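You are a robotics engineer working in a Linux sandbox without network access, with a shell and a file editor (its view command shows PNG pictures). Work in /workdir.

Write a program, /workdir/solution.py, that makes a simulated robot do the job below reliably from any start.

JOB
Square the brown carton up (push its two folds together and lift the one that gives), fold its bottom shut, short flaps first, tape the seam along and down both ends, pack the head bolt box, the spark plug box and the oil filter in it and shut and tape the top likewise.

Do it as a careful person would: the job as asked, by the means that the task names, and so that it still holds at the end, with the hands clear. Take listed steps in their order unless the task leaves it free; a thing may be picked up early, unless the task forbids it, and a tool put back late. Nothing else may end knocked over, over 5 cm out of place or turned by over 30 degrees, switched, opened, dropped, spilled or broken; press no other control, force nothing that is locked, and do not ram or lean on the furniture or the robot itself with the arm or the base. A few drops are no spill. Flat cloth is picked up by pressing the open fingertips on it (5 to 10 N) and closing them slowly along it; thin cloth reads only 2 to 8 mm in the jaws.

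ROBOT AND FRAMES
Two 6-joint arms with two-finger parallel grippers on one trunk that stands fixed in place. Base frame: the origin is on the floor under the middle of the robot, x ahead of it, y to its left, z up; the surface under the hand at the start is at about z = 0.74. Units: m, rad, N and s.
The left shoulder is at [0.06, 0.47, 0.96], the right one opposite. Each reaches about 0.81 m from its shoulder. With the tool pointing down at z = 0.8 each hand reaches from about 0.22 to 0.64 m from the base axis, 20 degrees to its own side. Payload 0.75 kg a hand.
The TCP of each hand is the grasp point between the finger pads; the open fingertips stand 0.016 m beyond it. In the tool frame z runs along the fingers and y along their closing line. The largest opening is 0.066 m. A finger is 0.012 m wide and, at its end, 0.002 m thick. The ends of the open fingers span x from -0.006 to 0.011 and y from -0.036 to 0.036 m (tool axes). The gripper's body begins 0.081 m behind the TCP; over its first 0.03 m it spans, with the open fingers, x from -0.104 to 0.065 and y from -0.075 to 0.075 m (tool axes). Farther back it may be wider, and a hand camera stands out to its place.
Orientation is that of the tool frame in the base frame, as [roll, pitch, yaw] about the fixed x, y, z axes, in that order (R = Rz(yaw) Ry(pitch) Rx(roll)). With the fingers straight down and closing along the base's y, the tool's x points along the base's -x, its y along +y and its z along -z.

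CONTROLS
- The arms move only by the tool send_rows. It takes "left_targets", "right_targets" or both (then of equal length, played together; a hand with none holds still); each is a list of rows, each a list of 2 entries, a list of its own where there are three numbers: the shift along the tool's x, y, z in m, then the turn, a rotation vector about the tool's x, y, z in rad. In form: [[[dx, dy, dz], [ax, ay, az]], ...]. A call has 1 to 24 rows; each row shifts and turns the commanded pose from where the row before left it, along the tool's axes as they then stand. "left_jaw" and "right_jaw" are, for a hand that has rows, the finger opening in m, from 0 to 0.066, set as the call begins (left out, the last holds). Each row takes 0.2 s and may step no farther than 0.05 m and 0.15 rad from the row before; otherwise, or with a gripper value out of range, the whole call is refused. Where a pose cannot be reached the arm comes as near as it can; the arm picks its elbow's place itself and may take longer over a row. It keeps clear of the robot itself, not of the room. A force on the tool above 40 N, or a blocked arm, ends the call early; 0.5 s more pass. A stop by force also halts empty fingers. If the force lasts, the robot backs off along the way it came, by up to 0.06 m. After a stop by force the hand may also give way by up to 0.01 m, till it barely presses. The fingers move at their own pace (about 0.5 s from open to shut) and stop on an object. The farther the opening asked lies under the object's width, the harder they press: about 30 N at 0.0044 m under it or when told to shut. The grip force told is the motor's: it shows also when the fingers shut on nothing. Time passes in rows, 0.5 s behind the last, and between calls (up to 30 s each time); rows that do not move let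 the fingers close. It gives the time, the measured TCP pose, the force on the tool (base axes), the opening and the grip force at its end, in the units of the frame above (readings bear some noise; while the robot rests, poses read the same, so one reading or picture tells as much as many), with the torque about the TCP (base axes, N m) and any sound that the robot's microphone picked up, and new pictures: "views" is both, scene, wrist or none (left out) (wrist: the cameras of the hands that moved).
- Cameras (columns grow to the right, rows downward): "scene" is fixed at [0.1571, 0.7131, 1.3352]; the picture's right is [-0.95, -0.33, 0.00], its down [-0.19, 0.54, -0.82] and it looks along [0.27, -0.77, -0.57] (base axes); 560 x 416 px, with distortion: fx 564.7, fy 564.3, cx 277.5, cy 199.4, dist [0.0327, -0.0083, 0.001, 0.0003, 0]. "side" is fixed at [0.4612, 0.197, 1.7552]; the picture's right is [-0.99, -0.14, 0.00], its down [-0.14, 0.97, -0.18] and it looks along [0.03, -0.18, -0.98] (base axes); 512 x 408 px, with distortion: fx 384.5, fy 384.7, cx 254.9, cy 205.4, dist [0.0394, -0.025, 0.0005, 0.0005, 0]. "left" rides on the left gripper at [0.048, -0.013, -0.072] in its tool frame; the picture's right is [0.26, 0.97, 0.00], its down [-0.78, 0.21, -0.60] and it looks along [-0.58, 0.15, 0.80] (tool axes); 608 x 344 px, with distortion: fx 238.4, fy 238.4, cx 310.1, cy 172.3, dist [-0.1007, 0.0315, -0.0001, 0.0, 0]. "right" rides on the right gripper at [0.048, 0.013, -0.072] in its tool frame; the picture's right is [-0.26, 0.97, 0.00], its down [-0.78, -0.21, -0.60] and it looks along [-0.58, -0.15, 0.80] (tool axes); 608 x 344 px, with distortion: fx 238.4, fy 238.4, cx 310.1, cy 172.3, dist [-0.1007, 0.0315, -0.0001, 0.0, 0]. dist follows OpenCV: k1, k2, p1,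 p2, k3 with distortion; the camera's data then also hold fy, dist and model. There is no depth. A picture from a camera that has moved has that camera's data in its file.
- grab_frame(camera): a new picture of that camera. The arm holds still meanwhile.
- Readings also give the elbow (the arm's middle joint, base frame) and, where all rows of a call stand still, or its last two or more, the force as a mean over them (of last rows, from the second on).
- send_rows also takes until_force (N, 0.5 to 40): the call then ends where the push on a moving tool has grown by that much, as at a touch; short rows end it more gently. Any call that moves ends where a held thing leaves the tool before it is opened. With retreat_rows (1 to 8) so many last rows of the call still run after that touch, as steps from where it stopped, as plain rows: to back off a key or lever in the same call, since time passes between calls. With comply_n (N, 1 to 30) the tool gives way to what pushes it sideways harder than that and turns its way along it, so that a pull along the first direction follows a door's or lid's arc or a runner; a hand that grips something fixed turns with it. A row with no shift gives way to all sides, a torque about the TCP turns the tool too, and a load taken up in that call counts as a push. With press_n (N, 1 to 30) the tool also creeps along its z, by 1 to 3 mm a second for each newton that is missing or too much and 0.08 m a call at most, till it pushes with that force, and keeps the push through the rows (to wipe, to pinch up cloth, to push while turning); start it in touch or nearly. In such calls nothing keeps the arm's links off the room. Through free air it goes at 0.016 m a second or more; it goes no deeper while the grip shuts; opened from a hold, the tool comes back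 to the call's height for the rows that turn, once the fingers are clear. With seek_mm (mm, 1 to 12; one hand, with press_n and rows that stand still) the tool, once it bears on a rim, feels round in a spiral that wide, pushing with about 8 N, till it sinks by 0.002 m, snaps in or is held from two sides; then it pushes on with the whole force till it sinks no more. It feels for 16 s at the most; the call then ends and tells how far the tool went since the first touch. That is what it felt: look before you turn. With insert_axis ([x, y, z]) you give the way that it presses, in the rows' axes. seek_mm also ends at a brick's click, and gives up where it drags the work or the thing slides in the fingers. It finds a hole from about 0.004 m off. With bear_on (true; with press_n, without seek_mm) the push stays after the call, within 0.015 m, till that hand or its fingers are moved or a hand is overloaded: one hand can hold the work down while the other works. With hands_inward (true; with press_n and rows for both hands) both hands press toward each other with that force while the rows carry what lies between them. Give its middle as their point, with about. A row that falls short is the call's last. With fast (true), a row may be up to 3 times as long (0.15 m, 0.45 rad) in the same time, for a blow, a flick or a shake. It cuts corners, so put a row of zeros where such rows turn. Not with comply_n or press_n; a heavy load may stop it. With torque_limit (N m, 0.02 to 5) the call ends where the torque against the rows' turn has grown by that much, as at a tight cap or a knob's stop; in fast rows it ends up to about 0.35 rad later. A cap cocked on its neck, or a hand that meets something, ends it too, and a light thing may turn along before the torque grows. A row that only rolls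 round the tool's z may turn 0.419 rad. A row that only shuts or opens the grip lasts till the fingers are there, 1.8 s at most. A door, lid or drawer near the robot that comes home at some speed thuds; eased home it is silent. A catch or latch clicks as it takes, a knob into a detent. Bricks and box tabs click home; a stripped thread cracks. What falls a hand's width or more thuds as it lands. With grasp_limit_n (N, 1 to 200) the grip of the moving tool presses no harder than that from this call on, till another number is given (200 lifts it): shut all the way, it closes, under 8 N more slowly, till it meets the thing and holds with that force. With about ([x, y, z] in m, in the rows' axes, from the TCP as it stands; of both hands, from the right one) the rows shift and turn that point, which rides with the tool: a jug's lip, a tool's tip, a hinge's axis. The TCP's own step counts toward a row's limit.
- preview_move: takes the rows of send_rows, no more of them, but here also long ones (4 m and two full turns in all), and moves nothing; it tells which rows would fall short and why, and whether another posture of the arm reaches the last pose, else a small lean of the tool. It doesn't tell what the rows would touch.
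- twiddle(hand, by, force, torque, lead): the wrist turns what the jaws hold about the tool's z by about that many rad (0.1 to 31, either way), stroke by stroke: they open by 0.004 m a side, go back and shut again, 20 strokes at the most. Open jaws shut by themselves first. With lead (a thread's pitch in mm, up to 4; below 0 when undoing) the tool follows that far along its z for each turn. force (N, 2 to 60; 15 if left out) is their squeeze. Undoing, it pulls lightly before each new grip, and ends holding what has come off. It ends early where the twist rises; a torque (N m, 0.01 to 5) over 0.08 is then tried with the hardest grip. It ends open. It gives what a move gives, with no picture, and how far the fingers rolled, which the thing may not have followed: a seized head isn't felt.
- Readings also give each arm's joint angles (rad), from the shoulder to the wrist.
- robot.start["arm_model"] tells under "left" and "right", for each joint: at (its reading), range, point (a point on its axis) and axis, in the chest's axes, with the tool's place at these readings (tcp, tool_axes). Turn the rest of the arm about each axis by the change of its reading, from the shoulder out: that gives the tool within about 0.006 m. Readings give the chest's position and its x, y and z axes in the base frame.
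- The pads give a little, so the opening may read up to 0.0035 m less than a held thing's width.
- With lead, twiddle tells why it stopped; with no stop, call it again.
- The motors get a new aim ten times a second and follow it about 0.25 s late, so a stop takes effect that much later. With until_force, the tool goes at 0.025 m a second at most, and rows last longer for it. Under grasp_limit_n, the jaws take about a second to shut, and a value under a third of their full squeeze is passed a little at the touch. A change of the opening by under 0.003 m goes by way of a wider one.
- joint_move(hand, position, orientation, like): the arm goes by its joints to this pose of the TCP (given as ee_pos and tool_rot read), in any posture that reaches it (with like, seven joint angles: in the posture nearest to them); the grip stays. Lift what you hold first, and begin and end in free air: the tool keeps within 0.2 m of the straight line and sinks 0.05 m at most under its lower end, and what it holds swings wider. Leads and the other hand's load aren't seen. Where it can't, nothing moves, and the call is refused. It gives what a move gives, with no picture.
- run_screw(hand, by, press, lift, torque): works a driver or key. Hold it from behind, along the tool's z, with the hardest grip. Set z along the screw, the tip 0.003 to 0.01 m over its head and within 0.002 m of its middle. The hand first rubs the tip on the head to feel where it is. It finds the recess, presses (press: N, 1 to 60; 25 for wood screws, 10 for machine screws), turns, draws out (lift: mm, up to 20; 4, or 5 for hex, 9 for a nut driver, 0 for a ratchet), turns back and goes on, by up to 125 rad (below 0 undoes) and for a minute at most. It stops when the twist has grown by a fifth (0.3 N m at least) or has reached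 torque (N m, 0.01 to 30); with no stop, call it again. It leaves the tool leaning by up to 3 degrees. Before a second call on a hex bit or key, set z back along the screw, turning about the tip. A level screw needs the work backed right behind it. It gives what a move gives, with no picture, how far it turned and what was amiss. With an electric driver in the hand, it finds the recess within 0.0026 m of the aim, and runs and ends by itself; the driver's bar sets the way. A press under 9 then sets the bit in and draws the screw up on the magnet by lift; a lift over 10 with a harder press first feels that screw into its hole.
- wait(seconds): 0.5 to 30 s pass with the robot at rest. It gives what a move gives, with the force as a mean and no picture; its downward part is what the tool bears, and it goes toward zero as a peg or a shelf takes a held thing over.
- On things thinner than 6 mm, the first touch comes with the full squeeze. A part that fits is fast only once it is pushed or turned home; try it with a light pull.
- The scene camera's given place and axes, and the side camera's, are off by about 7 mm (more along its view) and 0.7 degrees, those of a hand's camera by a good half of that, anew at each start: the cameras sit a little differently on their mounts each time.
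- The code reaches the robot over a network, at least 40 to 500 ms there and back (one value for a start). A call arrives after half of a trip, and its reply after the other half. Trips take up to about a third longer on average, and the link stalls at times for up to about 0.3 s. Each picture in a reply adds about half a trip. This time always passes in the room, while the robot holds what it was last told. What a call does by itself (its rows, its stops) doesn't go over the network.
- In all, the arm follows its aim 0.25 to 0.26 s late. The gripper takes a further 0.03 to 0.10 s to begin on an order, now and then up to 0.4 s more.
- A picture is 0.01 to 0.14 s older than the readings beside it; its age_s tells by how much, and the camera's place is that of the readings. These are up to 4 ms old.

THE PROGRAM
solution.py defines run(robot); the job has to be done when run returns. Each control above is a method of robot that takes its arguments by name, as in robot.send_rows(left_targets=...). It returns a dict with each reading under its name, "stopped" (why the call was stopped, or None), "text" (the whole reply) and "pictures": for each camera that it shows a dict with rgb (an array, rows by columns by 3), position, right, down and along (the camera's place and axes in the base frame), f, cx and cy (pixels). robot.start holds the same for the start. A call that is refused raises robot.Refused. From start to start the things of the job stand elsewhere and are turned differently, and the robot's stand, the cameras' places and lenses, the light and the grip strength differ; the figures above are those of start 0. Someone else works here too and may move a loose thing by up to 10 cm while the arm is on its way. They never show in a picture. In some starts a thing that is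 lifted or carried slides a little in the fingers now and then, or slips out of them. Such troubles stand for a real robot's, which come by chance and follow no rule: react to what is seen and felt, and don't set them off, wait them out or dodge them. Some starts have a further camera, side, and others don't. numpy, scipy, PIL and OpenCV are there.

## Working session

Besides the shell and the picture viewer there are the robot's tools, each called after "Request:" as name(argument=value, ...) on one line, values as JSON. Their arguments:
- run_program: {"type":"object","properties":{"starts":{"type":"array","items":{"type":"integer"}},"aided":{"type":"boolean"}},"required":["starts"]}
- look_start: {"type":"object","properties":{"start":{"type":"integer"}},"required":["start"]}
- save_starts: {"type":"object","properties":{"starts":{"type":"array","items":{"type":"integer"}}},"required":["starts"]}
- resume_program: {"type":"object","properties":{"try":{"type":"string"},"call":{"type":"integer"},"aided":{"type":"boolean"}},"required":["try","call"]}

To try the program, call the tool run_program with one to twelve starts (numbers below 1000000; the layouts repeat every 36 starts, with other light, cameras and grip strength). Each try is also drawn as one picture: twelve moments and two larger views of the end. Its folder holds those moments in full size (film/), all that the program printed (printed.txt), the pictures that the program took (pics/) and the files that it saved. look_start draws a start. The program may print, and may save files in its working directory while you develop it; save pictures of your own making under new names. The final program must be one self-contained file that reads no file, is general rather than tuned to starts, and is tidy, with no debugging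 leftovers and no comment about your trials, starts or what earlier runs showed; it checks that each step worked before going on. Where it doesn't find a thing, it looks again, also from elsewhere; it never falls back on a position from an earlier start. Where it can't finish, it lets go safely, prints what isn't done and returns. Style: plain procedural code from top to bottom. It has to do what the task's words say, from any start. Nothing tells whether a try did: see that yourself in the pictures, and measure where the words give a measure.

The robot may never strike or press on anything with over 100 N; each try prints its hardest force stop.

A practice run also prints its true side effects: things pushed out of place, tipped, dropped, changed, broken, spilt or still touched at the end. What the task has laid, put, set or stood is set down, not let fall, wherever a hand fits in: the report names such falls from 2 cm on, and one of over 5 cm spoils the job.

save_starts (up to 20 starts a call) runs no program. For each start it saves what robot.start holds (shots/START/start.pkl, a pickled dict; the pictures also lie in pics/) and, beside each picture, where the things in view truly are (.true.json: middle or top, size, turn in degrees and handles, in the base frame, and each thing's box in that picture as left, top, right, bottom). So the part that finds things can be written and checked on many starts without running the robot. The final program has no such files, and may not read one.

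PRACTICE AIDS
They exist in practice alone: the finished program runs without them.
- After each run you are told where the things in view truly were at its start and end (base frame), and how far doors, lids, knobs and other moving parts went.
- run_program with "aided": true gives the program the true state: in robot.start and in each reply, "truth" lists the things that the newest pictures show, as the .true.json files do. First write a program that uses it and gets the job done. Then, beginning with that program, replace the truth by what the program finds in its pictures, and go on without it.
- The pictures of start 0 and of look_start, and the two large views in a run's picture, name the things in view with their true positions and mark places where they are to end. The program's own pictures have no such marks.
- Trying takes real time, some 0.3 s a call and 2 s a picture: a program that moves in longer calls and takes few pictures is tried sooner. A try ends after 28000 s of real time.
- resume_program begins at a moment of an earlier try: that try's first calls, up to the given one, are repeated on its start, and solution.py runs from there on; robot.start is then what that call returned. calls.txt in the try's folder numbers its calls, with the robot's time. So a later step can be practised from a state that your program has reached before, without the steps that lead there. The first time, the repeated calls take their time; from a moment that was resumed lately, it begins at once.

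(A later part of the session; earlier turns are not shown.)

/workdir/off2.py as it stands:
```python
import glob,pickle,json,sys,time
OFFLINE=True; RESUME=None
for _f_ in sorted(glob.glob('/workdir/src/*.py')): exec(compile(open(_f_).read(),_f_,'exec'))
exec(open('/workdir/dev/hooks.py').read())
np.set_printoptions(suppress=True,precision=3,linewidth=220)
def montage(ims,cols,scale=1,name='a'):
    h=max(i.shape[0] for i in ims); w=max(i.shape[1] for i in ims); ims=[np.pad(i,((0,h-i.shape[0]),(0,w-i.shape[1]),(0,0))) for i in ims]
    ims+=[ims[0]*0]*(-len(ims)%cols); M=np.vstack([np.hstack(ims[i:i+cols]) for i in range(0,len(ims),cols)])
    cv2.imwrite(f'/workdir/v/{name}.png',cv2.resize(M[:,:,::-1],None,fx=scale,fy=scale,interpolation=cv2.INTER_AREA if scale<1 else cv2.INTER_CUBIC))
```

```bash
cd /workdir && cat src/f_carton.py src/j_job.py
```

```text
# ---------------------------------------------------------------- squaring the carton up

# The angles through which the carton opens, and how far the right hand is sent past its fold. Only a flat carton needs force.
OPENING = vec(2, 2, 3, 8, 14, 21, 30, 39, 48, 57, 66, 75, 85)
SQUEEZE = vec(6, 14, 31, 31, 29, 26, 22, 18, 13, 8, 5, 3, 3) / 1000


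def opening_stages(tube, share):
    """The angles through which the lying carton opens, and its lower wall's frame as the left hand slides it along."""
    angles = np.maximum(OPENING, tube[3])
    return angles, lying(*tube[:3]) @ shift(share * SHORT * (cos(tube[3]) - cos(85)) * np.interp(angles, (66, 85), (0, 1)), 0, 0)


def left_fold_way(tube, share, slant, dip, spin):
    """The shut fingers lie on the table like a chisel and push the left fold."""
    angles, frames = opening_stages(tube, share)
    past = np.r_[-0.02, -0.014, -0.012, np.full(13, 0.004)] - 0.002 - 0.006 * abs(sin(slant))
    heights = np.r_[0.07, 0.022, 0.008, np.interp(angles, (16, 35, 66), (0, 0.003, 0.012))]
    dips = np.interp(np.r_[0, 0, 0, angles], (45, 85), (dip, min(dip, 45)))
    return fingertip(frames[[0, 0, 0, *range(13)]] @ shift(past - LONG / 2, 0, heights) @ pointing(slant, dips, spin))


def upper_fold(angles):
    return np.stack([LONG / 2 + SHORT * cos(angles), 0 * angles, CARD + SHORT * sin(angles)], -1)


def right_fold_way(tube, share, spin):
    """The outer of the open fingers lifts the right fold; then the inner one bears on the top and bends it over."""
    angles, frames = opening_stages(tube, share)
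    stages = np.r_[[angles[0]] * 3, angles]
    past = np.r_[-0.018, -0.014, -0.012, SQUEEZE if tube[3] < 12 else np.full(13, 0.003)]
    drop = 0.0014 + 0.009 * sin(stages) - np.r_[0.07, 0.016, np.zeros(14)]
    outer = -np.sign(spin)
    lift = fingertip(frames[[0, 0, 0, *range(13)]] @ shift(upper_fold(stages)) @ shift(-past, 0, -drop) @ pointing(180, 70, spin), outer, WIDE)
    over = np.linspace(85, 137, 12)
    dips = np.minimum(78 + (over - 85) / 3, 88)
    bend = fingertip(frames[-1] @ shift(upper_fold(over) + vec(-0.0625, 0, -0.006)) @ pointing(180, dips, spin), -outer, WIDE)
    return np.concatenate([lift, bend])


def plan_opening(tube):
    """Plans for opening the carton where it lies, and their mark, which also covers standing it up."""
    top = (-np.inf, None)
    for share in (0.7, 0.45, 0.9, 0.2):
        right = best('right', lambda spin: right_fold_way(tube, share, spin), [(0, 90), (0, -90)], WIDE, ('table',), ('carton',))
        frame = opening_stages(tube, share)[1][-1]
        opened = [*place_of(frame), 80]
        swept = np.vstack([rim_points(carton_boxes(on_its_side(*place_of(frame), angle), angle)) for angle in (85, 135)])
        mark = min(right['mark'], clearance(swept, ('carton',)) / 0.015)
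        if mark > top[0]:
            options = [(abs(slant) / 150 + (64 - dip) / 40, slant, dip, spin) for slant in (0, 15, 30, -15) for dip in (64, 58, 50) for spin in (90, -90)]
            left = best('left', lambda *choice: left_fold_way(tube, share, *choice), options, 0, ('table',), ('carton',))
            mark = min(mark, left['mark'])
            if mark > top[0]:
                mark = min(mark, worst(plan_standing(opened)[0]))
                top = max(top, (mark, {'left': left, 'right': right}, opened), key=lambda option: option[0])
        if top[0] > 0.7:
            break
    return top


def edge_way(hand, places, across, slant, dip, spin):
    """The shut fingers hold the left or the right edge of the flat carton while it slides through its places."""
    frames = lying(*places[[0, 0, 0, *range(len(places)), -1, -1]].T)
    gaps = np.r_[0.014, 0.013, 0.012, np.full(len(places), -0.003), 0.008, 0.012] - 0.003 * (abs(across) > WALL / 2)
    heights = np.r_[0.09, 0.025, 0.01, np.zeros(len(places)), 0.003, 0.08]
    return fingertip(frames @ shift(SHORT / 2, across, heights) @ turn('z', 90 - 90 * SIDE[hand])
                     @ shift(-(LONG + SHORT) / 2 - gaps, 0, 0) @ pointing(slant, dip, spin))


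def plan_sliding(places):
    options = [(abs(across) + abs(slant) / 400 + abs(dip - 72) / 300, across, slant, dip, spin)
               for across in (0, -0.04, 0.04, -0.08, 0.08, -0.11, 0.11) for slant in (0, 35, -35) for dip in (72, 88, 55) for spin in (90, -90)]
    return {hand: best(hand, lambda *choice: edge_way(hand, places, *choice), options, 0, ('table',), ('carton',)) for hand in HANDS}


def plan_new_place(mark):
    """Plans for sliding the flat carton to a place with more room and reach to open it, and that place."""
    here = JOB['tube'][:3]
    outline_points = rim_points(carton_boxes(on_its_side(0, 0, 0, 2), 2))
    tightest = min(clearance(apply(lying(*here, 0), outline_points), ('carton',)), 0.01) - 0.002
    places = np.array(list(product(np.arange(JOB['near edge'] + 0.045, 0.48, 0.02), np.arange(-0.26, 0.03, 0.02), range(-102, -60, 8))))
    costs = (4 * np.linalg.norm(places[:, :2] - vec(0.38, -0.07), axis=1) + np.linalg.norm(places[:, :2] - here[:2], axis=1)
             + np.abs(places[:, 2] + 86) / 150 + 4 * np.maximum(JOB['near edge'] + 0.09 - places[:, 0], 0))
    top, chosen, tried = mark + 0.1, (None, None), 0
    for place in places[np.argsort(costs)]:
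        if top > 0.7 - tried / 200 or tried > 80:
            break
        path = np.linspace(here, place, 5)
        swept = apply(lying(*path.T, 0), outline_points)
        if clearance(swept[-1], ('carton',)) > 0.012 and clearance(swept, ('carton',)) > tightest:
            mark, tried = plan_opening([*place, 2])[0], tried + 1
            if mark > top:
                plans = plan_sliding(path)
                if min(mark, 3 * worst(plans)) > top:
                    top, chosen = min(mark, 3 * worst(plans)), (plans, place)
    dbg('drag', here, top, chosen[1])
    return chosen


def feel_table(plans, above):
    """Lowers the hands beside the flat carton. Gives their ways, fitted so that they meet it so far above the table."""
    approach(plans)
    glide(part_of(plans, 1, 2), 0.02)
    check_carton(*HANDS)
    glide(part_of(plans, 2, 3), 0.01)
    met = feel({hand: -EZ for hand in HANDS}, 0.022, 0.002)
    if len(met) < 2:
        raise RuntimeError('the table was not felt')
    return {hand: shift((origin(met[hand]) - origin(way[3]) + above[hand])[2] * EZ) @ way for hand, way in part_of(plans, 0).items()}


def slide(plans, place):
    ways = feel_table(plans, {'left': 0.0005, 'right': 0.004})
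    press({hand: [at(origin(way[2]) * vec(1, 1, 0) + origin(way[3]) * EZ, way[2]), way[3]] for hand, way in ways.items()}, 0.004)
    press({hand: way[4:-2] for hand, way in ways.items()}, 0.012)
    press({hand: way[-2:] for hand, way in ways.items()}, 0.015)
    note_tube([*place, 2])


def break_open(plans, along):
    """Pushes the folds of the flat carton together and lifts the right one, which gives only if pushed at its very middle."""
    ways = feel_table(plans, {'left': -0.0005, 'right': 0.0085})
    wanted = origin(ways['right'][3])[2]
    for more in (0, 0.001, -0.001, 0.0018, 0):
        for _ in range(4):
            press({hand: [shift(0.003 * EZ) @ way[2]] for hand, way in ways.items()})
            glide({hand: way[2:3] if hand == 'right' else [shift(0, 0, -0.006) @ way[2]] for hand, way in ways.items()})
            press({hand: way[3:4] for hand, way in ways.items()}, 0.003)
            astray = origin(where('right'))[2] - wanted - more
            dbg('tip height', astray + more + 0.0085)
            if abs(astray) < 0.0008:
                break
            ways['right'] = shift(-0.7 * astray * EZ) @ ways['right']
        press({hand: way[4:8] for hand, way in ways.items()}, 0.005)
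        force = -lag('right') @ along
        dbg_truth('squeezed %.0f' % (force * 1000))
        if force < 0.008:
            raise RuntimeError('a finger slipped off its fold')
        press({hand: way[8:10] for hand, way in ways.items()}, 0.008)
        dbg_truth('lifted %.0f' % (-lag('right') @ along * 1000))
        if -lag('right') @ along < 0.024:
            return ways
        press({hand: way[3:4] for hand, way in ways.items()}, 0.012)
    raise RuntimeError('neither fold gave')


def open_carton(plans, opened):
    """Opens the lying carton, and bends its walls past square so that they stay open."""
    along = axis(JOB['carton'], 0)
    if JOB['square'] < 12:
        ways = break_open(plans, along)
    else:
        approach(plans)
        press(part_of(plans, 1, 10), 0.012)
        ways = part_of(plans, 0)
    note_tube([*JOB['tube'][:3], 66])
    press({hand: way[10:14] for hand, way in ways.items()}, 0.012)
    press({hand: way[14:16] for hand, way in ways.items()}, 0.006)
    dbg_truth('square')
    note_tube([*opened[:3], 85])
    bend = plans['right']['way'][16:]
    eased_bend = shift(0, 0, np.maximum(0.008 - 0.0016 * np.arange(len(bend)), 0)) @ bend
    press({'right': eased_bend[:1]}, 0.005)
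    if lag('right')[2] < -0.007:
        bend = eased_bend
    else:
        press({'right': bend[:1]}, 0.005)
    glide({'left': [aim('left', -0.03 * along), aim('left', 0.16 * EZ - 0.1 * along)]})
    press({'right': bend[1:]}, 0.015)
    dbg_truth('bent')
    wait(20)
    press({'right': shift(0.008 * EZ) @ bend[-2:1:-1]}, 0.015)
    glide({'right': [aim('right', 0.04 * EZ)]})
    note_tube(opened)


def square_up():
    for _ in range(4):
        if JOB['square'] > 65:
            return
        mark, plans, opened = plan_opening(JOB['tube'])
        dbg('opening', JOB['tube'], mark)
        sliding, place = plan_new_place(mark) if mark < 0.5 and JOB['square'] < 12 else (None, None)
        if sliding:
            slide(sliding, place)
        else:
            open_carton(plans, opened)
        withdraw(*HANDS)
        find_tube()
    if JOB['square'] <= 65:
        raise RuntimeError('the carton has not stayed open')


# ---------------------------------------------------------------- carrying the carton between the hands

def end_wall_way(hand, poses, facing, tilts, spin, slant=0):
    """The fingertips press on an end wall while the carton goes through its poses.

    They lie across the wall, turned by `facing`, and the hand leans by `tilts` about the line between them.
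    """
    order = [0, 0, 0, *range(len(poses)), -1, -1]
    R = pointing(slant, np.broadcast_to(tilts, len(poses))[order], spin)
    gaps = np.r_[0.035, 0.022, 0.006, np.full(len(poses), -0.009), 0.02, 0.035] + np.abs(R[:, 0, :2]) @ vec(0.006, 0.002)
    raised = shift(0, 0, np.r_[0.07, np.zeros(len(poses) + 3), 0.05])
    return fingertip(raised @ poses[order] @ turn('x', facing) @ turn('z', 90 - 90 * SIDE[hand]) @ shift(-END_WALL - gaps, 0, 0) @ R)


def plan_carry(poses, facing, tilt_options):
    """Both hands bear on the end walls with open fingers. If one cannot, it comes slantwise with shut fingers, as a pivot."""
    options = [(cost + spin / 1800, tilts, spin) for cost, tilts in tilt_options for spin in (0, 180)]
    plans = {hand: best(hand, lambda *choice: end_wall_way(hand, poses, facing, *choice), options, WIDE, (), ('carton',)) for hand in HANDS}
    hand = min(HANDS, key=lambda hand: plans[hand]['mark'])
    if plans[hand]['mark'] < 0.15 and plans[OTHER[hand]]['mark'] > -0.3:
        level = shift(origin(poses)) @ turn('z', heading(axis(poses, 0)))
        options = [(0.6 + slant ** 2 / 9000, dip, spin, slant) for slant, dip in ((22, 30), (-22, 30), (36, 20), (-36, 20)) for spin in (0, 90, 180, -90)]
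        pivot = best(hand, lambda *choice: end_wall_way(hand, level, 0, *choice), options, 0, (), ('carton',))
        pivot['mark'] = min(pivot['mark'], 0.26)
        plans[hand] = max(plans[hand], pivot, key=lambda plan: plan['mark'])
    return plans


def carry(plans, *state):
    """Takes the carton between the hands to where it has a new state, and sets it down by feel."""
    approach(plans)
    glide(part_of(plans, 1, 2), 0.02)
    check_carton(*HANDS)
    glide(part_of(plans, 2, 3), 0.01)
    press(part_of(plans, 3, 4), 0.004)
    across = unit(origin(aim('right')) - origin(aim('left')))
    dbg('gripped', lag('left') @ across, -lag('right') @ across)
    if (lag('left') - lag('right')) @ across < 0.007:
        raise RuntimeError('the carton is not between the hands')
    press(part_of(plans, 4, -3), 0.02)
    JOB.pop('tube', None)
    note_carton(*state)
    dbg_truth('carried')
    height = (aim('left') - plans['left']['way'][-3])[2, 3]
    before = lag('left') + lag('right')
    while height > 0.003 and (before - lag('left') - lag('right'))[2] < 0.007:
        press({hand: [aim(hand, -0.004 * EZ)] for hand in HANDS})
        height -= 0.004
    dbg_truth('set %.0f' % (height * 1000))
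    press({hand: shift(height * EZ) @ way for hand, way in part_of(plans, -2, -1).items()}, 0.005)
    glide(part_of(plans, -1))
    withdraw(*HANDS)
    find_standing()


def plan_standing(tube):
    """Plans for rolling the opened carton onto its top flaps, and the pose that it ends in."""
    start = on_its_side(*tube[:3], 90) @ shift(SHORT / 2 * cos(tube[3]), 0, 0)
    x, y, yaw = place_of(start)
    end = standing(max(x, JOB['near edge'] + 0.06), y, yaw, UPRIGHT)
    rolls = np.arange(90, -1, -15)
    rolling = lying(np.linspace(x, end[0, 3], 7), y, yaw, TABLE + 0.165) @ turn('x', rolls)
    poses = np.concatenate([[start], rolling, [shift(0, 0, 0.019) @ end, shift(0, 0, -0.001) @ end]]) @ shift(0, 0.021, 0)
    rolled = np.r_[0, np.linspace(0, 1, 7), 1, 1]
    tilt_options = [(abs(first - 30) / 300 + abs(last - 22) / 300, first + (last - first) * rolled) for first in (20, 30, 40) for last in (10, 22, 35)]
    return plan_carry(poses, -45, tilt_options), end


def stand_up():
    if 'tube' not in JOB:
        return
    square_up()
    plans, end = plan_standing(JOB['tube'])
    carry(plans, end, 85, UPRIGHT, UPRIGHT)


def plan_move(end):
    """Plans for taking the upright carton to another pose, and their mark. With parts in it, it slides."""
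    start = JOB['carton']
    places = np.linspace(place_of(start), place_of(end), 7)
    poses = np.concatenate([[start], lying(*places.T, start[2, 3] + 0.011 * (not JOB['packed'])), [shift(0, 0, -0.001) @ end]])
    swept = apply(poses, rim_points(carton_boxes(np.eye(4), JOB['square'], JOB['upper'], JOB['lower'])))
    plans = plan_carry(poses @ shift(0, 0, 0.008), 0, [(abs(dip - 30) / 100, dip) for dip in (10, 20, 30, 40)])
    return plans, min(worst(plans), clearance(swept[2:], ('carton',)) / 0.015)


def choose_place(marks, wish, lower, top=-1):
    """The carton's pose near a wished place whose least mark is good and above `top`, or None."""
    places = np.array(list(product(np.arange(0.33, 0.5, 0.02), np.arange(-0.29, 0.02, 0.02), range(-114, -30, 8))))
    places = places[places[:, 0] > min(JOB['near edge'] + 0.06, max(JOB['near edge'] + 0.03, 0.385))]
    chosen = None
    for tried, place in enumerate(places[np.argsort(np.linalg.norm((places - wish) * vec(1, 1, 0.004), axis=1))]):
        if top > max(0.6 if chosen is None else 0.9 - tried / 150, 0.25):
            break
        T, mark = standing(*place, lower), np.inf
        for mark_of in marks:
            if mark > top:
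                mark = min(mark, mark_of(T))
        if mark > top:
            top, chosen = mark, T
    dbg('place', None if chosen is None else place_of(chosen), top, tried)
    return chosen


def bring_carton(marks, wish):
    """Takes the carton to a place with good marks for what comes next, unless it stands in one."""
    for _ in range(3):
        end = choose_place(marks + [lambda T: plan_move(T)[1] + 0.15], wish, JOB['lower'], max(min(mark(JOB['carton']) for mark in marks), -1) + 0.12)
        if end is None:
            return
        carry(plan_move(end)[0], end, JOB['square'], JOB['upper'], JOB['lower'])


def plan_turning_over(start, end):
    """Plans for lifting the carton, rolling it over in the air and setting it down on its bottom, and their mark."""
    places = np.linspace(place_of(start), place_of(end), 4)[[0, 1, 2] + [3] * 13]
    tilts = cos(np.r_[np.zeros(4), np.linspace(0, 180, 13), 180, 180])
    options = [(abs(first - 30) / 300 + abs(last - 34) / 300, tilts * np.where(tilts > 0, first, last)) for first in (15, 30, 40) for last in (25, 34, 40)]
    top = (None, -np.inf)
    for way_round in (1, -1):
        rolls = turn('x', way_round * np.r_[np.zeros(4), np.linspace(0, 180, 13), 180, 180])
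        poses = np.concatenate([[start], lying(*places.T, TABLE + 0.168), [shift(0, 0, 0.019) @ end, shift(0, 0, -0.001) @ end]]) @ rolls
        swept = apply(poses, rim_points(carton_boxes(np.eye(4), JOB['square'], JOB['upper'], JOB['lower'])))
        plans = plan_carry(poses @ shift(0, 0, -0.005), 0, options)
        top = max(top, (plans, min(worst(plans), clearance(swept[2:], ('carton',)) / 0.015)), key=lambda option: option[1])
    return top


def turn_over():
    if JOB['lower'].any():
        return
    marks = [lambda T: worst(plan_spreading(T)), lambda T: plan_turning_over(JOB['carton'], T)[1]]
    end = choose_place(marks, SPREADING_PLACE, SHUT, 0.1)
    if end is None:
        bring_carton([lambda T: plan_turning_over(T, standing(*place_of(T), SHUT))[1]], SPREADING_PLACE)
        end = choose_place(marks, SPREADING_PLACE, SHUT, -0.3)
    if end is None:
        raise RuntimeError('there is no room to turn the carton over')
    carry(plan_turning_over(JOB['carton'], end)[0], end, 180 - JOB['square'], UPRIGHT, SHUT)




# ---------------------------------------------------------------- the job

def shut_and_tape():
    fold_short_flaps()
    tape_seam()


def let_go():
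    """After trouble: puts down what the hands hold and draws them clear."""
    stand_still(HANDS)
    for hand in HANDS:
        held = ARM[hand]['busy']
        if held == 'tape gun' and opening(hand) > 0.01:
            put_gun_back()
        elif held in GOODS and opening(hand) > 0.01:
            take_part_back(hand)
        elif opening(hand) > ARM[hand]['jaw'] + 0.002 or 0 < ARM[hand]['jaw'] < 0.02:
            set_jaws({hand: min(opening(hand) + 0.03, WIDE)})
        ARM[hand].update(busy=None, load=np.zeros((0, 4)))
        withdraw(hand)


def attempt(step, *arguments):
    """Does a step, and after trouble looks at the carton anew and goes on with it. Says whether it was done."""
    for tried in range(5):
        try:
            if tried:
                let_go()
            if tried and 'near edge' in JOB:
                find_tube() if 'tube' in JOB else find_standing()
            step(*arguments)
            return True
        except (RuntimeError, ROBOT['robot'].Refused) as trouble:
            print('Trouble:', trouble)
            dbg('TROUBLE', traceback.format_exc())
    return False


STEPS = [('find the things', survey),
         ('square the carton up', square_up),
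         ('stand it up', stand_up),
         ('shut and tape its bottom', shut_and_tape),
         ('turn it over', turn_over),
         ('open its top', make_ready_for_packing),
         *[('pack the ' + name, pack, name) for name in GOODS],
         ('shut and tape its top', shut_and_tape)]


def run(robot):
    start_arms(robot)
    dbg_resume(robot)
    for number, (_, *step) in enumerate(STEPS):
        if not attempt(*step):
            print('Not done:', ', '.join(words for words, *_ in STEPS[number:]))
            break
        dbg_mark('s%d' % DEV['step']); DEV['step'] += 1
    else:
        print('The carton is packed and taped.')
    try:
        let_go()
        for hand in HANDS:
            park(hand)
    except (RuntimeError, robot.Refused) as trouble:
        print('The hands stay where they are:', trouble)
    dbg_end()
```

```bash
cd /workdir && cat src/g_flaps.py src/d_things.py
```

```text
# ---------------------------------------------------------------- the flaps

PINCH_JAW = 0.06
TAPING_PLACE = vec(0.39, -0.16, -42)
SPREADING_PLACE = vec(0.39, -0.09, -82)


def short_flap_way(hand, T, dip, spin):
    """The inner finger folds a short flap in, while the outer one comes down outside its wall."""
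    angles = np.arange(0, 91, 10)
    radii = 0.06 - 0.028 * angles / 90
    inward = np.r_[-0.05, -0.025, radii * sin(angles) - 0.004 * cos(angles), 0.032]
    upward = np.r_[0.065, 0.06, radii * cos(angles) + 0.004 * sin(angles), -0.007]
    hinge = T @ turn('z', 90 - 90 * SIDE[hand]) @ shift(SHORT_HINGE)
    return fingertip(hinge @ shift(inward, 0, upward) @ pointing(0, dip, spin), np.sign(spin), PINCH_JAW)


def plan_short_flaps(T):
    return {hand: best(hand, lambda spin: short_flap_way(hand, T, 65, spin), [(0, 90), (0, -90)], PINCH_JAW, (), ('carton',)) for hand in HANDS}


def pinched_angle(hand):
    """How far a short flap is bent, by the inner fingertip's depth and its distance from the one outside the wall."""
    depth = (origin(JOB['carton']) + SHORT_HINGE - apply(where(hand), FINGER_END * EZ))[2] - opening(hand) / 2 * cos(65)
    return 97 + heading(vec(opening(hand) * sin(65) - CARD / 2, depth))


def fold_short_flaps():
    """Folds both short flaps in at once, and pinches their creases. They spring back by nearly half the angle."""
    if JOB['upper'][:2].min() > 82:
        return
    bring_carton([taping_mark, lambda T: worst(plan_short_flaps(T)), lambda T: worst(plan_long_flaps(T))], TAPING_PLACE)
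    plans = plan_short_flaps(JOB['carton'])
    approach(plans)
    glide(part_of(plans, 1, 2), 0.02)
    check_carton(*HANDS)
    press(part_of(plans, 2), 0.012)
    settle(*HANDS)
    for deeper in (0.003, 0.007, 0.011, 0.015):
        loose = [hand for hand in HANDS if deeper < 0.005 or pinched_angle(hand) < (146 if JOB['packed'] else 154)]
        for _ in range(2 * bool(loose)):
            set_jaws(dict.fromkeys(loose, 0.012))
        if loose:
            press({hand: [shift(-deeper * EZ) @ plans[hand]['way'][-1]] for hand in loose}, 0.003)
        dbg_truth('pinched %s' % [round(pinched_angle(hand)) for hand in HANDS])
    wait(20)
    resting_angles = [0.57 * pinched_angle(hand) for hand in HANDS]
    set_jaws(dict.fromkeys(HANDS, 0.05))
    glide({hand: [aim(hand, -0.12 * axis(aim(hand), 2))] for hand in HANDS}, 0.015)
    note_carton(JOB['carton'], JOB['square'], [*resting_angles, *JOB['upper'][2:]], JOB['lower'])
    withdraw(*HANDS)
    find_standing()
    if JOB['upper'][:2].min() < 78:
        raise RuntimeError('the short flaps do not stay down')


def long_flap_way(hand, T, slant, dip, spin):
    """The shut fingers push a long flap shut, in step with the other. One that hangs outward is wedged up by its edge."""
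    first = np.minimum(JOB['upper'][2:], 30)
    angles = np.maximum(np.r_[[first.min()] * 3, np.linspace(first.min(), 0, 4)[1:] * (first.min() < 0), np.linspace(max(first.min(), 0), 90, 12)[1:]],
                        first[int(hand == 'left')])
    bent = np.maximum(angles, 0)
    R = pointing(slant, dip, spin)
    normals = np.column_stack([0 * bent, cos(bent), sin(bent)])
    off = CARD / 2 + np.abs(normals @ R[:3, :2]) @ vec(0.006, 0.002) + np.r_[0.03, 0.024, np.zeros(len(angles) - 2)]
    short_of_edge = np.interp(angles, (-25, 5, 60, 90), (0.032, 0.0136, 0.0136, 0.0256))
    edges = FLAP * np.column_stack([0 * bent, -sin(angles), cos(angles)])
    tips = edges - short_of_edge[:, None] * np.column_stack([0 * bent, -sin(bent), cos(bent)]) + off[:, None] * normals
    tips[0, 2] += 0.07
    return fingertip(T @ turn('z', 90 - 90 * SIDE[hand]) @ shift(LONG_HINGE * vec(1, -1, 1) + tips) @ R)


def plan_long_flaps(T):
    options = [(abs(slant + 20) / 150 + (dip - 42) / 100, slant, dip, spin) for slant in (-20, -12, -32) for dip in (42, 52) for spin in (90, -90)]
    return {hand: best(hand, lambda *choice: long_flap_way(hand, T, *choice), options, 0, (), ('carton',)) for hand in HANDS}


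def fold_long_flaps():
    """Shuts both long flaps at once and holds them for a while. They spring half open again."""
    bring_carton([taping_mark, lambda T: worst(plan_long_flaps(T))], TAPING_PLACE)
    plans = plan_long_flaps(JOB['carton'])
    approach(plans)
    glide(part_of(plans, 1, 2), 0.02)
    check_carton(*HANDS)
    press(part_of(plans, 2, 6), 0.01)
    dbg_truth('raised')
    for first, last in ((6, 7), (7, 8), (8, 9), (9, 11), (11, 14), (14, 17)):
        press(part_of(plans, first, last), 0.012)
        dbg('shutting', (lag('right') - lag('left')) @ axis(JOB['carton'], 1))
        if (lag('right') - lag('left')) @ axis(JOB['carton'], 1) > 0.032:
            glide(part_of(plans, 1, 2), 0.015)
            note_carton(JOB['carton'], JOB['square'], [70, 70, *JOB['upper'][2:]], JOB['lower'])
            raise RuntimeError('the long flaps catch on the short ones')
    feel(dict.fromkeys(HANDS, -EZ), 0.02, 0.003, 0.002)
    dbg_truth('shut')
    wait(28)
    glide({hand: [way[-1], way[-3], way[-6], way[-6], shift(0.05 * EZ) @ way[-7]] for hand, way in part_of(plans, 0).items()}, 0.015)
    note_carton(JOB['carton'], 90, [*JOB['upper'][:2], 53, 53], JOB['lower'])
    withdraw(*HANDS)
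    find_standing()


def steadying_way(T, along, dip, spin):
    """The right hand's fingers come down astride the far long flap."""
    flap = T @ shift(LONG_HINGE * vec(1, -1, 1))
    grip = origin(turn('x', JOB['upper'][3]) @ shift(along, 0, FLAP - 0.033))
    return fingertip(flap @ shift(grip + np.outer((0.11, 0.06, 0, -0.006), EZ)) @ pointing(180, dip, spin))


def spreading_way(T, slant, dip):
    """The left hand's shut fingers push the near long flap outward from the inside, until it points below its hinge.

    While they push sideways they are sent farther, as both arms give.
    """
    angles = np.r_[0, 0, np.linspace(0, -114, 13)]
    R = pointing(np.interp(-angles, (0, 90), (-slant, 30 - slant)), dip, 90)
    tips = origin(turn('x', -angles) @ shift(0, 0.008 + np.r_[0.016, 0.016, np.zeros(13)], 0.055))
    tips[:, 1] -= np.interp(-angles, (0, 45, 114), (0, 0.016, 0.006))
    tips[0, 2] += 0.07
    return fingertip(T @ shift(LONG_HINGE + tips) @ R)


def plan_spreading(T):
    steadying = [(abs(along - 0.03) * 3 + abs(dip - 60) / 100, along, dip, spin) for along in (0.03, 0.055) for dip in (60, 45, 75) for spin in (0, 180)]
    spreading = [(abs(slant - 20) / 150 + abs(dip - 60) / 100, slant, dip) for slant in (20, 10, 30) for dip in (60, 52, 68)]
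    return {'right': best('right', lambda *choice: steadying_way(T, *choice), steadying, 0.04, (), ('carton',)),
            'left': best('left', lambda *choice: spreading_way(T, *choice), spreading, 0, (), ('carton',))}


def spread_near_flap():
    """Bends the near long flap outward, to make room for a hand in the carton, which is held by its far flap meanwhile."""
    for _ in range(3):
        if JOB['upper'][2] < -50:
            return
        bring_carton([lambda T: worst(plan_spreading(T))], SPREADING_PLACE)
        plans = plan_spreading(JOB['carton'])
        approach(plans)
        check_carton(*HANDS)
        glide(part_of(plans, 1, 2), 0.015)
        glide({'right': plans['right']['way'][2:3]}, 0.012)
        set_jaws({'right': 0})
        press({'right': plans['right']['way'][3:]})
        dbg_truth('steadied')
        way = plans['left']['way']
        press({'left': way[2:8]}, 0.01)
        dbg_reply(HANDS); dbg_truth('spreading')
        press({'left': way[8:]}, 0.01)
        settle('left')
        dbg_reply(HANDS); dbg_truth('spread')
        wait(20)
        glide({'left': [*way[-2:6:-1], shift(0.07 * EZ) @ way[7]]}, 0.015)
        set_jaws({'right': 0.04})
        glide({'right': plans['right']['way'][1::-1]}, 0.015)
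        note_carton(JOB['carton'], JOB['square'], [*JOB['upper'][:2], -65, JOB['upper'][3]], JOB['lower'])
        withdraw(*HANDS)
        find_standing()
# ---------------------------------------------------------------- the things
#
# The carton's frame lies in the middle of its four walls: x runs along the seam, z toward the flaps that are uppermost.
# Its flaps are listed as those at -x, +x, -y and +y; their angles are 0 in line with the wall and 90 when shut.

LONG, SHORT, WALL, FLAP, CARD = 0.22, 0.15, 0.101, 0.0756, 0.004
END_WALL = LONG / 2 + CARD
SHORT_HINGE = vec(-0.112, 0, 0.047)
LONG_HINGE = vec(0, -0.077, 0.0505)
LID = 0.0525
UPRIGHT, SHUT = np.zeros(4), np.full(4, 90.0)

# A part's frame lies in the middle of its foot, with x along its length.
GOODS = {'head bolt box': ('green', vec(0.138, 0.04, 0.03)),
         'spark plug box': ('yellow', vec(0.09, 0.048, 0.026)),
         'oil filter': ('blue', vec(0.054, 0.054, 0.054))}
BOARD = vec(0.16, 0.27, 0.008)

# The gun's frame, as it lies: x from the handle to the head, z up from its side plate.
GUN_HEIGHT = 0.029
GRIP = vec(-0.10, -0.017, 0)
ROLL = vec(0.036, 0.01, 0)
ROLLER = vec(0.1415, -0.05, 0)
ROLLER_RADIUS = 0.0125

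# The leaflet's frame lies in the middle of its lower edge, with x pointing away from the reader.
LEAFLET = turn('y', -63) @ shift(0.1485, 0, 0)

# What is known so far about the things.
JOB = {'packed': []}


def carton_boxes(T, square=90, upper=UPRIGHT, lower=UPRIGHT):
    """The walls and flaps as boxes. `square` is the angle between the walls at the corner at -x, -y."""
    slant = vec(cos(square), sin(square), 0) * SHORT / 2
    walls = (shift(-LONG / 2, 0, 0) @ turn('z', square + 180), shift(LONG / 2, 0, 0) @ turn('z', square),
             shift(-slant), shift(slant) @ turn('z', 180))
    boxes = []
    for k, wall in enumerate(walls):
        length, hinge = (SHORT, SHORT_HINGE[2]) if k < 2 else (LONG, LONG_HINGE[2])
        middle = T @ wall @ shift(0, -CARD / 2, 0)
        boxes.append((middle, vec(length / 2, CARD / 2, hinge)))
        for way, angle in ((1, upper[k]), (-1, lower[k])):
            flap = middle @ shift(0, 0, way * hinge) @ turn('x', -way * angle) @ shift(0, 0, way * FLAP / 2)
            boxes.append((flap, vec(length / 2 - 0.0035, CARD / 2, FLAP / 2)))
    return boxes


def carton_shape(*state):
    return [('brown', block(T, half)[[0, 1, 5, 4, 3, 2, 6, 7]]) for T, half in carton_boxes(*state)]


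def on_its_side(x, y, yaw, square):
    """The carton's frame when it lies on the long wall whose middle is at x, y, with its bottom flaps at -y."""
    return lying(x, y, yaw) @ shift(SHORT / 2 * cos(square), 0, CARD + SHORT / 2 * sin(square)) @ turn('x', 90)


def tube_shape(figures):
    return carton_shape(on_its_side(*figures), figures[3])


def standing(x, y, yaw, lower):
    """The carton's frame when it stands on its lower flaps, whether they are open or shut."""
    return lying(x, y, yaw, TABLE + LID + (FLAP - CARD / 2) * cos(lower[2]))


def place_of(T):
    return vec(T[0, 3], T[1, 3], heading(axis(T, 0)))


def good_shape(name, T):
    """The can, or the printed top of a box."""
    paint, (length, width, height) = GOODS[name]
    if paint == 'blue':
        return [(paint, drum(T, (0.0255, 0.0255), (0, height - 0.005))), (paint, drum(T, (0.0255, 0.016), (height - 0.005, height - 0.001)))]
    return [(paint, block(T @ shift(0, 0.16 * width, height), vec(length / 2, 0.34 * width, 0))),
            ('white', block(T @ shift(0, -0.34 * width, height), vec(length / 2, 0.16 * width, 0)))]


def gun_shape(T):
    return [('red', drum(T @ shift(ROLL), (0.0367, 0.0367), (0.026, 0.026))),
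            ('red', block(T @ shift(-0.0875, -0.017, 0.001), vec(0.0635, 0.009, 0.014)))]


def leaflet_shape(T):
    """Its two rows of drawings."""
    return [('print', drum(T @ LEAFLET @ shift(up, across, 0), (0.038, 0.038), (0, 0)))
            for up in (-0.09, 0.042) for across in (-0.15, -0.05, 0.05, 0.15)]


def note_leaflet(T, width):
    OBSTACLES['leaflet'] = [(T @ LEAFLET @ shift(0, 0, -0.04), vec(0.155, width / 2, 0.045))]


def note_carton(T, square, upper, lower):
    JOB.update(carton=T, square=square, upper=np.array(upper, float), lower=np.array(lower, float))
    OBSTACLES['carton'] = carton_boxes(T, square, upper, lower)


def note_tube(figures):
    JOB['tube'] = np.array(figures, float)
    note_carton(on_its_side(*figures), figures[3], UPRIGHT, UPRIGHT)


def note_thing(name, T):
    JOB[name] = T
    if name == 'tape gun':
        OBSTACLES[name] = [(T @ shift(-0.09, -0.017, -0.007), vec(0.064, 0.012, 0.022)), (T @ shift(0.065, 0, 0), vec(0.089, 0.0625, 0.029))]
    else:
        OBSTACLES[name] = [(T @ shift(0, 0, GOODS[name][1][2] / 2), GOODS[name][1] / 2)]


def rim_points(boxes):
    """Points along the edges of the thin boxes of a carton."""
    ring = np.array([(x, 0, z) for x in np.linspace(-1, 1, 7) for z in (-1, 0, 1) if abs(x) == 1 or z])
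    return np.vstack([apply(T, ring * half) for T, half in boxes])


def clearance(points, moving):
    """How far points are from the things on the table, apart from those that are `moving`."""
    boxes = [box for name in OBSTACLES if name not in moving + ('table',) for box in OBSTACLES[name]]
    return distance(points, boxes).min()
```

```bash
cd /workdir && cat fake.py f6.py ff.sh f7.py; cat mk2.py
```

```text
exec(open('/workdir/off2.py').read())
LAY=pickle.load(open('/workdir/layouts.pkl','rb'))
VERB=[False]; NOTE=[]
def dbg(*a):
    if a and a[0]=='approach': NOTE.append('/'.join('%.1f'%m for m,_ in a[1].values()))
    if a and a[0]=='drag': NOTE.append('drag>%s'%(None if a[3] is None else '%.2f,%.2f,%d'%tuple(a[3])))
    if VERB[0]: print(*[_f(x) for x in a])
def dbg_reply(paths):
    c,r=spheres('left',ARM['left']['q'][None],ARM['left']['jaw']); d=(distance_to_arm(c,'right')-r).min()
    if d<0.005: NOTE.append('ARMS%d'%(d*1000))
def dbg_truth(*a,**k): pass
def command_for(hand,q,drag): return forward(hand,q)[0]
class FakeRobot:
    def __init__(s):
        s.q={h:joints(h,shift(0.33,0.42*SIDE[h],1.06)@pointing(0,80),1)[0] for h in HANDS}; s.jaw={h:WIDE for h in HANDS}; s.t=0; s.n=0; s.start=s.reply()
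    def reply(s):
        r=dict(stopped=None,text='\nheard: rip snap\n',clock=s.t); s.n+=1
        for h in HANDS:
            T=forward(h,s.q[h])[0]; r.update({h+'_joint angles':np.insert(s.q[h],2,0),h+'_ee_pos':origin(T),h+'_tool_rot':Rotation.from_matrix(T[:3,:3]).as_euler('xyz'),h+'_finger_gap':s.jaw[h],h+'_ft_force':np.zeros(3)})
        return r
    def send_rows(s,**k):
        for h in HANDS:
            if h+'_targets' in k: s.q[h]=ARM[h]['q'].copy(); n=len(k[h+'_targets'])
            if h+'_jaw' in k: s.jaw[h]=k[h+'_jaw']
        s.t+=0.2*n+0.8; return s.reply()
    def joint_move(s,**k): s.t+=2; return s.reply()
    def wait(s,seconds): s.t+=seconds; return s.reply()
def feel(directions,farthest,*a,**k):
    press({h:[aim(h,0.006*d)] for h,d in directions.items()}); return {h:aim(h) for h in directions}
def lag(hand): return 0.004*axis(aim(hand),2)*vec(1,1,0)/max(np.linalg.norm(axis(aim(hand),2)[:2]),0.1)
def settle(*h): pass
def take(name): ROBOT['robot'].t+=2; return dict(name=name,q=ARM[name]['q'] if name in HANDS else None,mount=shift(0.048,0,-0.072))
def eye(view): return forward(view['name'],view['q'])[0]@view['mount']
def roller_place(): return apply(inverse(JOB['carton']) @ where('right') @ gun_in_hand(JOB['held']), ROLLER) * vec(-1, 0, 1) - LID * EZ
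def find_carton(shape_of,guesses,spread):
    views=[]
    for hand in HANDS:
        if not ARM[hand]['busy']: views.append(look(hand,origin(JOB['carton'])+0.02*EZ,0.33,views,steep=0.15))
    return np.array(guesses[0],float)
def break_open(plans,along): return feel_table(plans,{'left':0,'right':0.008})
def check_carton(*c): pass
def find_thing(name,hand,views=()):
    return [look(hand,origin(JOB[name]),0.27)]
LEAF={s:place_of(lying(x,y,w)@shift(-0.1065,0,0)) for s,(x,y,w) in {34:(0.694,-0.026,-15),26:(0.702,-0.167,-7),8:(0.749,-0.194,12),3:(0.761,-0.162,-7),25:(0.761,-0.117,-4),14:(0.751,-0.272,-1)}.items()}
BASE=dict(OBSTACLES)
def setup(s):
    L=LAY[s]; JOB.clear(); JOB['packed']=[]; OBSTACLES.clear(); OBSTACLES.update(BASE); NOTE.clear()
    for h in HANDS: ARM[h].update(load=np.zeros((0,4)),busy=None)
    start_arms(FakeRobot()); note_tube([*L['carton'],2])
    note_leaflet(lying(*LEAF.get(s,(0.66,-0.15,0))),0.44)
    b=lying(*L['spark plug box']); OBSTACLES['board']=[(b@shift(0,0,0),BOARD*vec(0.5,0.53,1))]
    for n in list(GOODS)+['tape gun']: note_thing(n,resting(n,*L[n]))
    JOB['near edge']=pickle.load(open('/workdir/edges.pkl','rb'))[s]
def trial(steps,starts=range(36)):
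    for s in starts:
        setup(s); t=time.time()
        try:
            for f in steps: NOTE.append('|'); f()
        except RuntimeError as e: NOTE.append('FAIL %s'%e); VERB[0] and traceback.print_exc()
        print('%2d'%s,' '.join(NOTE),'  sim %d cpu %.0f'%(ROBOT['robot'].t,time.time()-t),flush=True)
def dbg_gun(*a): pass
_dbg0=dbg
def dbg(*a):
    if a and a[0]=='place' and a[1] is not None: NOTE.append('@%.2f,%.2f,%d m%.1f n%d'%(*a[1],a[2],a[3]))
    if a and a[0]=='handing' and a[2] is not None: NOTE.append('>%.2f,%.2f,%d'%tuple(a[2]))
    if a and a[0]=='lowering': NOTE.append('low%.1f,%d,%.2f'%(a[1],*a[2][:2]))
    _dbg0(*a)
_open=opening
WIDTH=[0.0216]
def opening(hand): return _open(hand) if _open(hand)>0 else WIDTH[0]
def check_thing(name,hand): WIDTH[0]=0.0216 if name=='tape gun' else GOODS[name][1][1]-0.002; return np.eye(4)
def dbg_part(*a): pass
def measure_held_gun(*a): return True
def tape_is_on(): return True
def pinched_angle(hand): return 160
def at_taping_place(upper=SHUT,lower=UPRIGHT):
    x=max(0.39,JOB['near edge']+0.04); note_carton(standing(x,-0.15-(x-0.39),-42,lower),90,upper,lower)
def skip_to_standing():
    x,y,yaw=STOOD[NOW[0]]; note_carton(standing(x,y,yaw,UPRIGHT),85,UPRIGHT,UPRIGHT)
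NOW=[0]; _setup=setup
def setup(s): NOW[0]=s; _setup(s)
STOOD={int(l.split()[0]):eval(l.split('|')[-1].split()[0]) for l in open('/workdir/stood.txt')}
def why(hand,way,jaw,touching=(),moving=()):
    way=subdivide({hand:list(way)+[way[-1]]},0.04,0.2)[hand]; out=[]
    for b in (1,-1):
        q,m=joints(hand,way,b); k=m.argmin(); j=np.abs(np.diff(q,axis=0)).max()
        rs={n:room(hand,q,jaw,touching,tuple(o for o in list(OBSTACLES)+[OTHER[hand]] if o!=n)).min() for n in OBSTACLES if n not in moving}; n=min(rs,key=rs.get)
        out.append('b%d m%.2f@%d/%d q%s jump%.1f %s%.0f'%(b,m[k],k,len(q),np.degrees(q[k]).round().astype(int),j,n,rs[n]*1000))
    print(hand,' | '.join(out))
def dbg_mark(*a): pass
def load(path):
    st=pickle.load(open(path,'rb')); r=FakeRobot()
    for k in STATE: globals()[k].clear(); globals()[k].update(st[k])
    for h in HANDS: ARM[h]['offset']=np.zeros(6); r.q[h]=ARM[h]['q']; r.jaw[h]=ARM[h]['jaw']
    r.start=r.reply(); start_arms(r)
exec(open('/workdir/fake.py').read())
def packall():
    for n in GOODS: NOTE.append(n[:1]); pack(n)
def stood(): JOB.pop('tube',None); skip_to_standing()
starts=[int(a) for a in sys.argv[2:]] or range(36)
trial([square_up,stand_up,shut_and_tape,turn_over,make_ready_for_packing,packall,shut_and_tape],list(starts)[int(sys.argv[1])::2])
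#!/bin/bash
cd /workdir; export OMP_NUM_THREADS=1; (timeout ${2:-560} python3 $1 0 > v/f0.txt 2>&1 & timeout ${2:-560} python3 $1 1 > v/f1.txt 2>&1; wait); sort -n v/f0.txt v/f1.txt
exec(open('/workdir/fake.py').read())
setup(0); JOB.pop('tube')
note_carton(standing(0.41,-0.21,-90,SHUT),90,[0,0,-62,-3],SHUT); T=JOB['carton']
def clear(W,jaw):
    W=shift(0,0,vec(0,0.03,0.06,0.09,0.12))@W
    finger=FINGER_SPHERES+vec(0,jaw/2,0,0); S=BODY_SPHERES
    b=(distance(apply(W,S[:,:3]),OBSTACLES['carton'])-S[:,3]).min()
    F=np.vstack([finger,finger*vec(1,-1,1,1)]); f=(distance(apply(W,F[:,:3]),[x for k,x in enumerate(OBSTACLES['carton']) if k%3<2])-F[:,3]).min()
    return b,f
R=[]
for y,x,h,az,pitch in product((0.018,0.024,0.03),(-0.012,-0.02),(0.022,0.03),range(0,360,10),range(0,21,4)):
    W=T@shift(x,y,2*CARD-LID)@fingertip(shift(0,0,h)@pointing(az,90-pitch))
    R.append((*clear(W,0.066),x,y,h,az,pitch))
for h in (0.022,0.03):
  for y in (0.018,0.024,0.03):
    for r in sorted([r for r in R if r[4]==h and r[3]==y],key=lambda r:-min(r[0],r[1]+0.005))[:3]: print(np.round(np.array(r)*[1000,1000,1000,1000,1000,1,1]))
for n,(x0,y0,yaw,l0) in list(BERTHS.items())[:2]:
    R=[]
    for dy,lean,f,pitch in product((0,) if yaw else (0,0.004),range(-22,23,4),(0,180),range(-8,9,4)):
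        BERTHS[n]=(x0,y0+dy,yaw,lean); R.append((*clear(berth(n,T)@grip_on(n,f,pitch),jaw_for(n)),dy,lean,f,pitch))
    for r in sorted(R,key=lambda r:-min(r[0],r[1]+0.005))[:5]: print(n,np.round(np.array(r)*[1000,1000,1000,1,1,1]))
#!/usr/bin/env python3
# mk2.py [dev files...] [@run:mark] | final
import sys,base64,pickle,glob,re
out=''.join(open(f).read() for f in sorted(glob.glob('/workdir/src/*.py')));res='RESUME=[]\n'
if sys.argv[1:]==['final']:
    out=''.join(l for l in out.splitlines(True) if not l.strip().startswith('dbg')); assert 'dbg' not in out
    out=out.rstrip('\n')+'\n'
else:
    out+=open('/workdir/dev/hooks.py').read()
    for a in sys.argv[1:]:
        if a.startswith('@'):
            run,m=a[1:].split(':'); d=sorted(glob.glob(f'/workdir/runs/{run}*'))[-1]; b=open(f'{d}/mark_{m}.pkl','rb').read()
            res+='RESUME.append(%r)\n'%base64.b64encode(b).decode(); print('resume',d.split('/')[-1],pickle.loads(b)['n'])
        else: out+=open(f'/workdir/dev/{a}.py').read()
    out+=res
open('/workdir/solution.py','w').write(out); compile(out,'s','exec')
```

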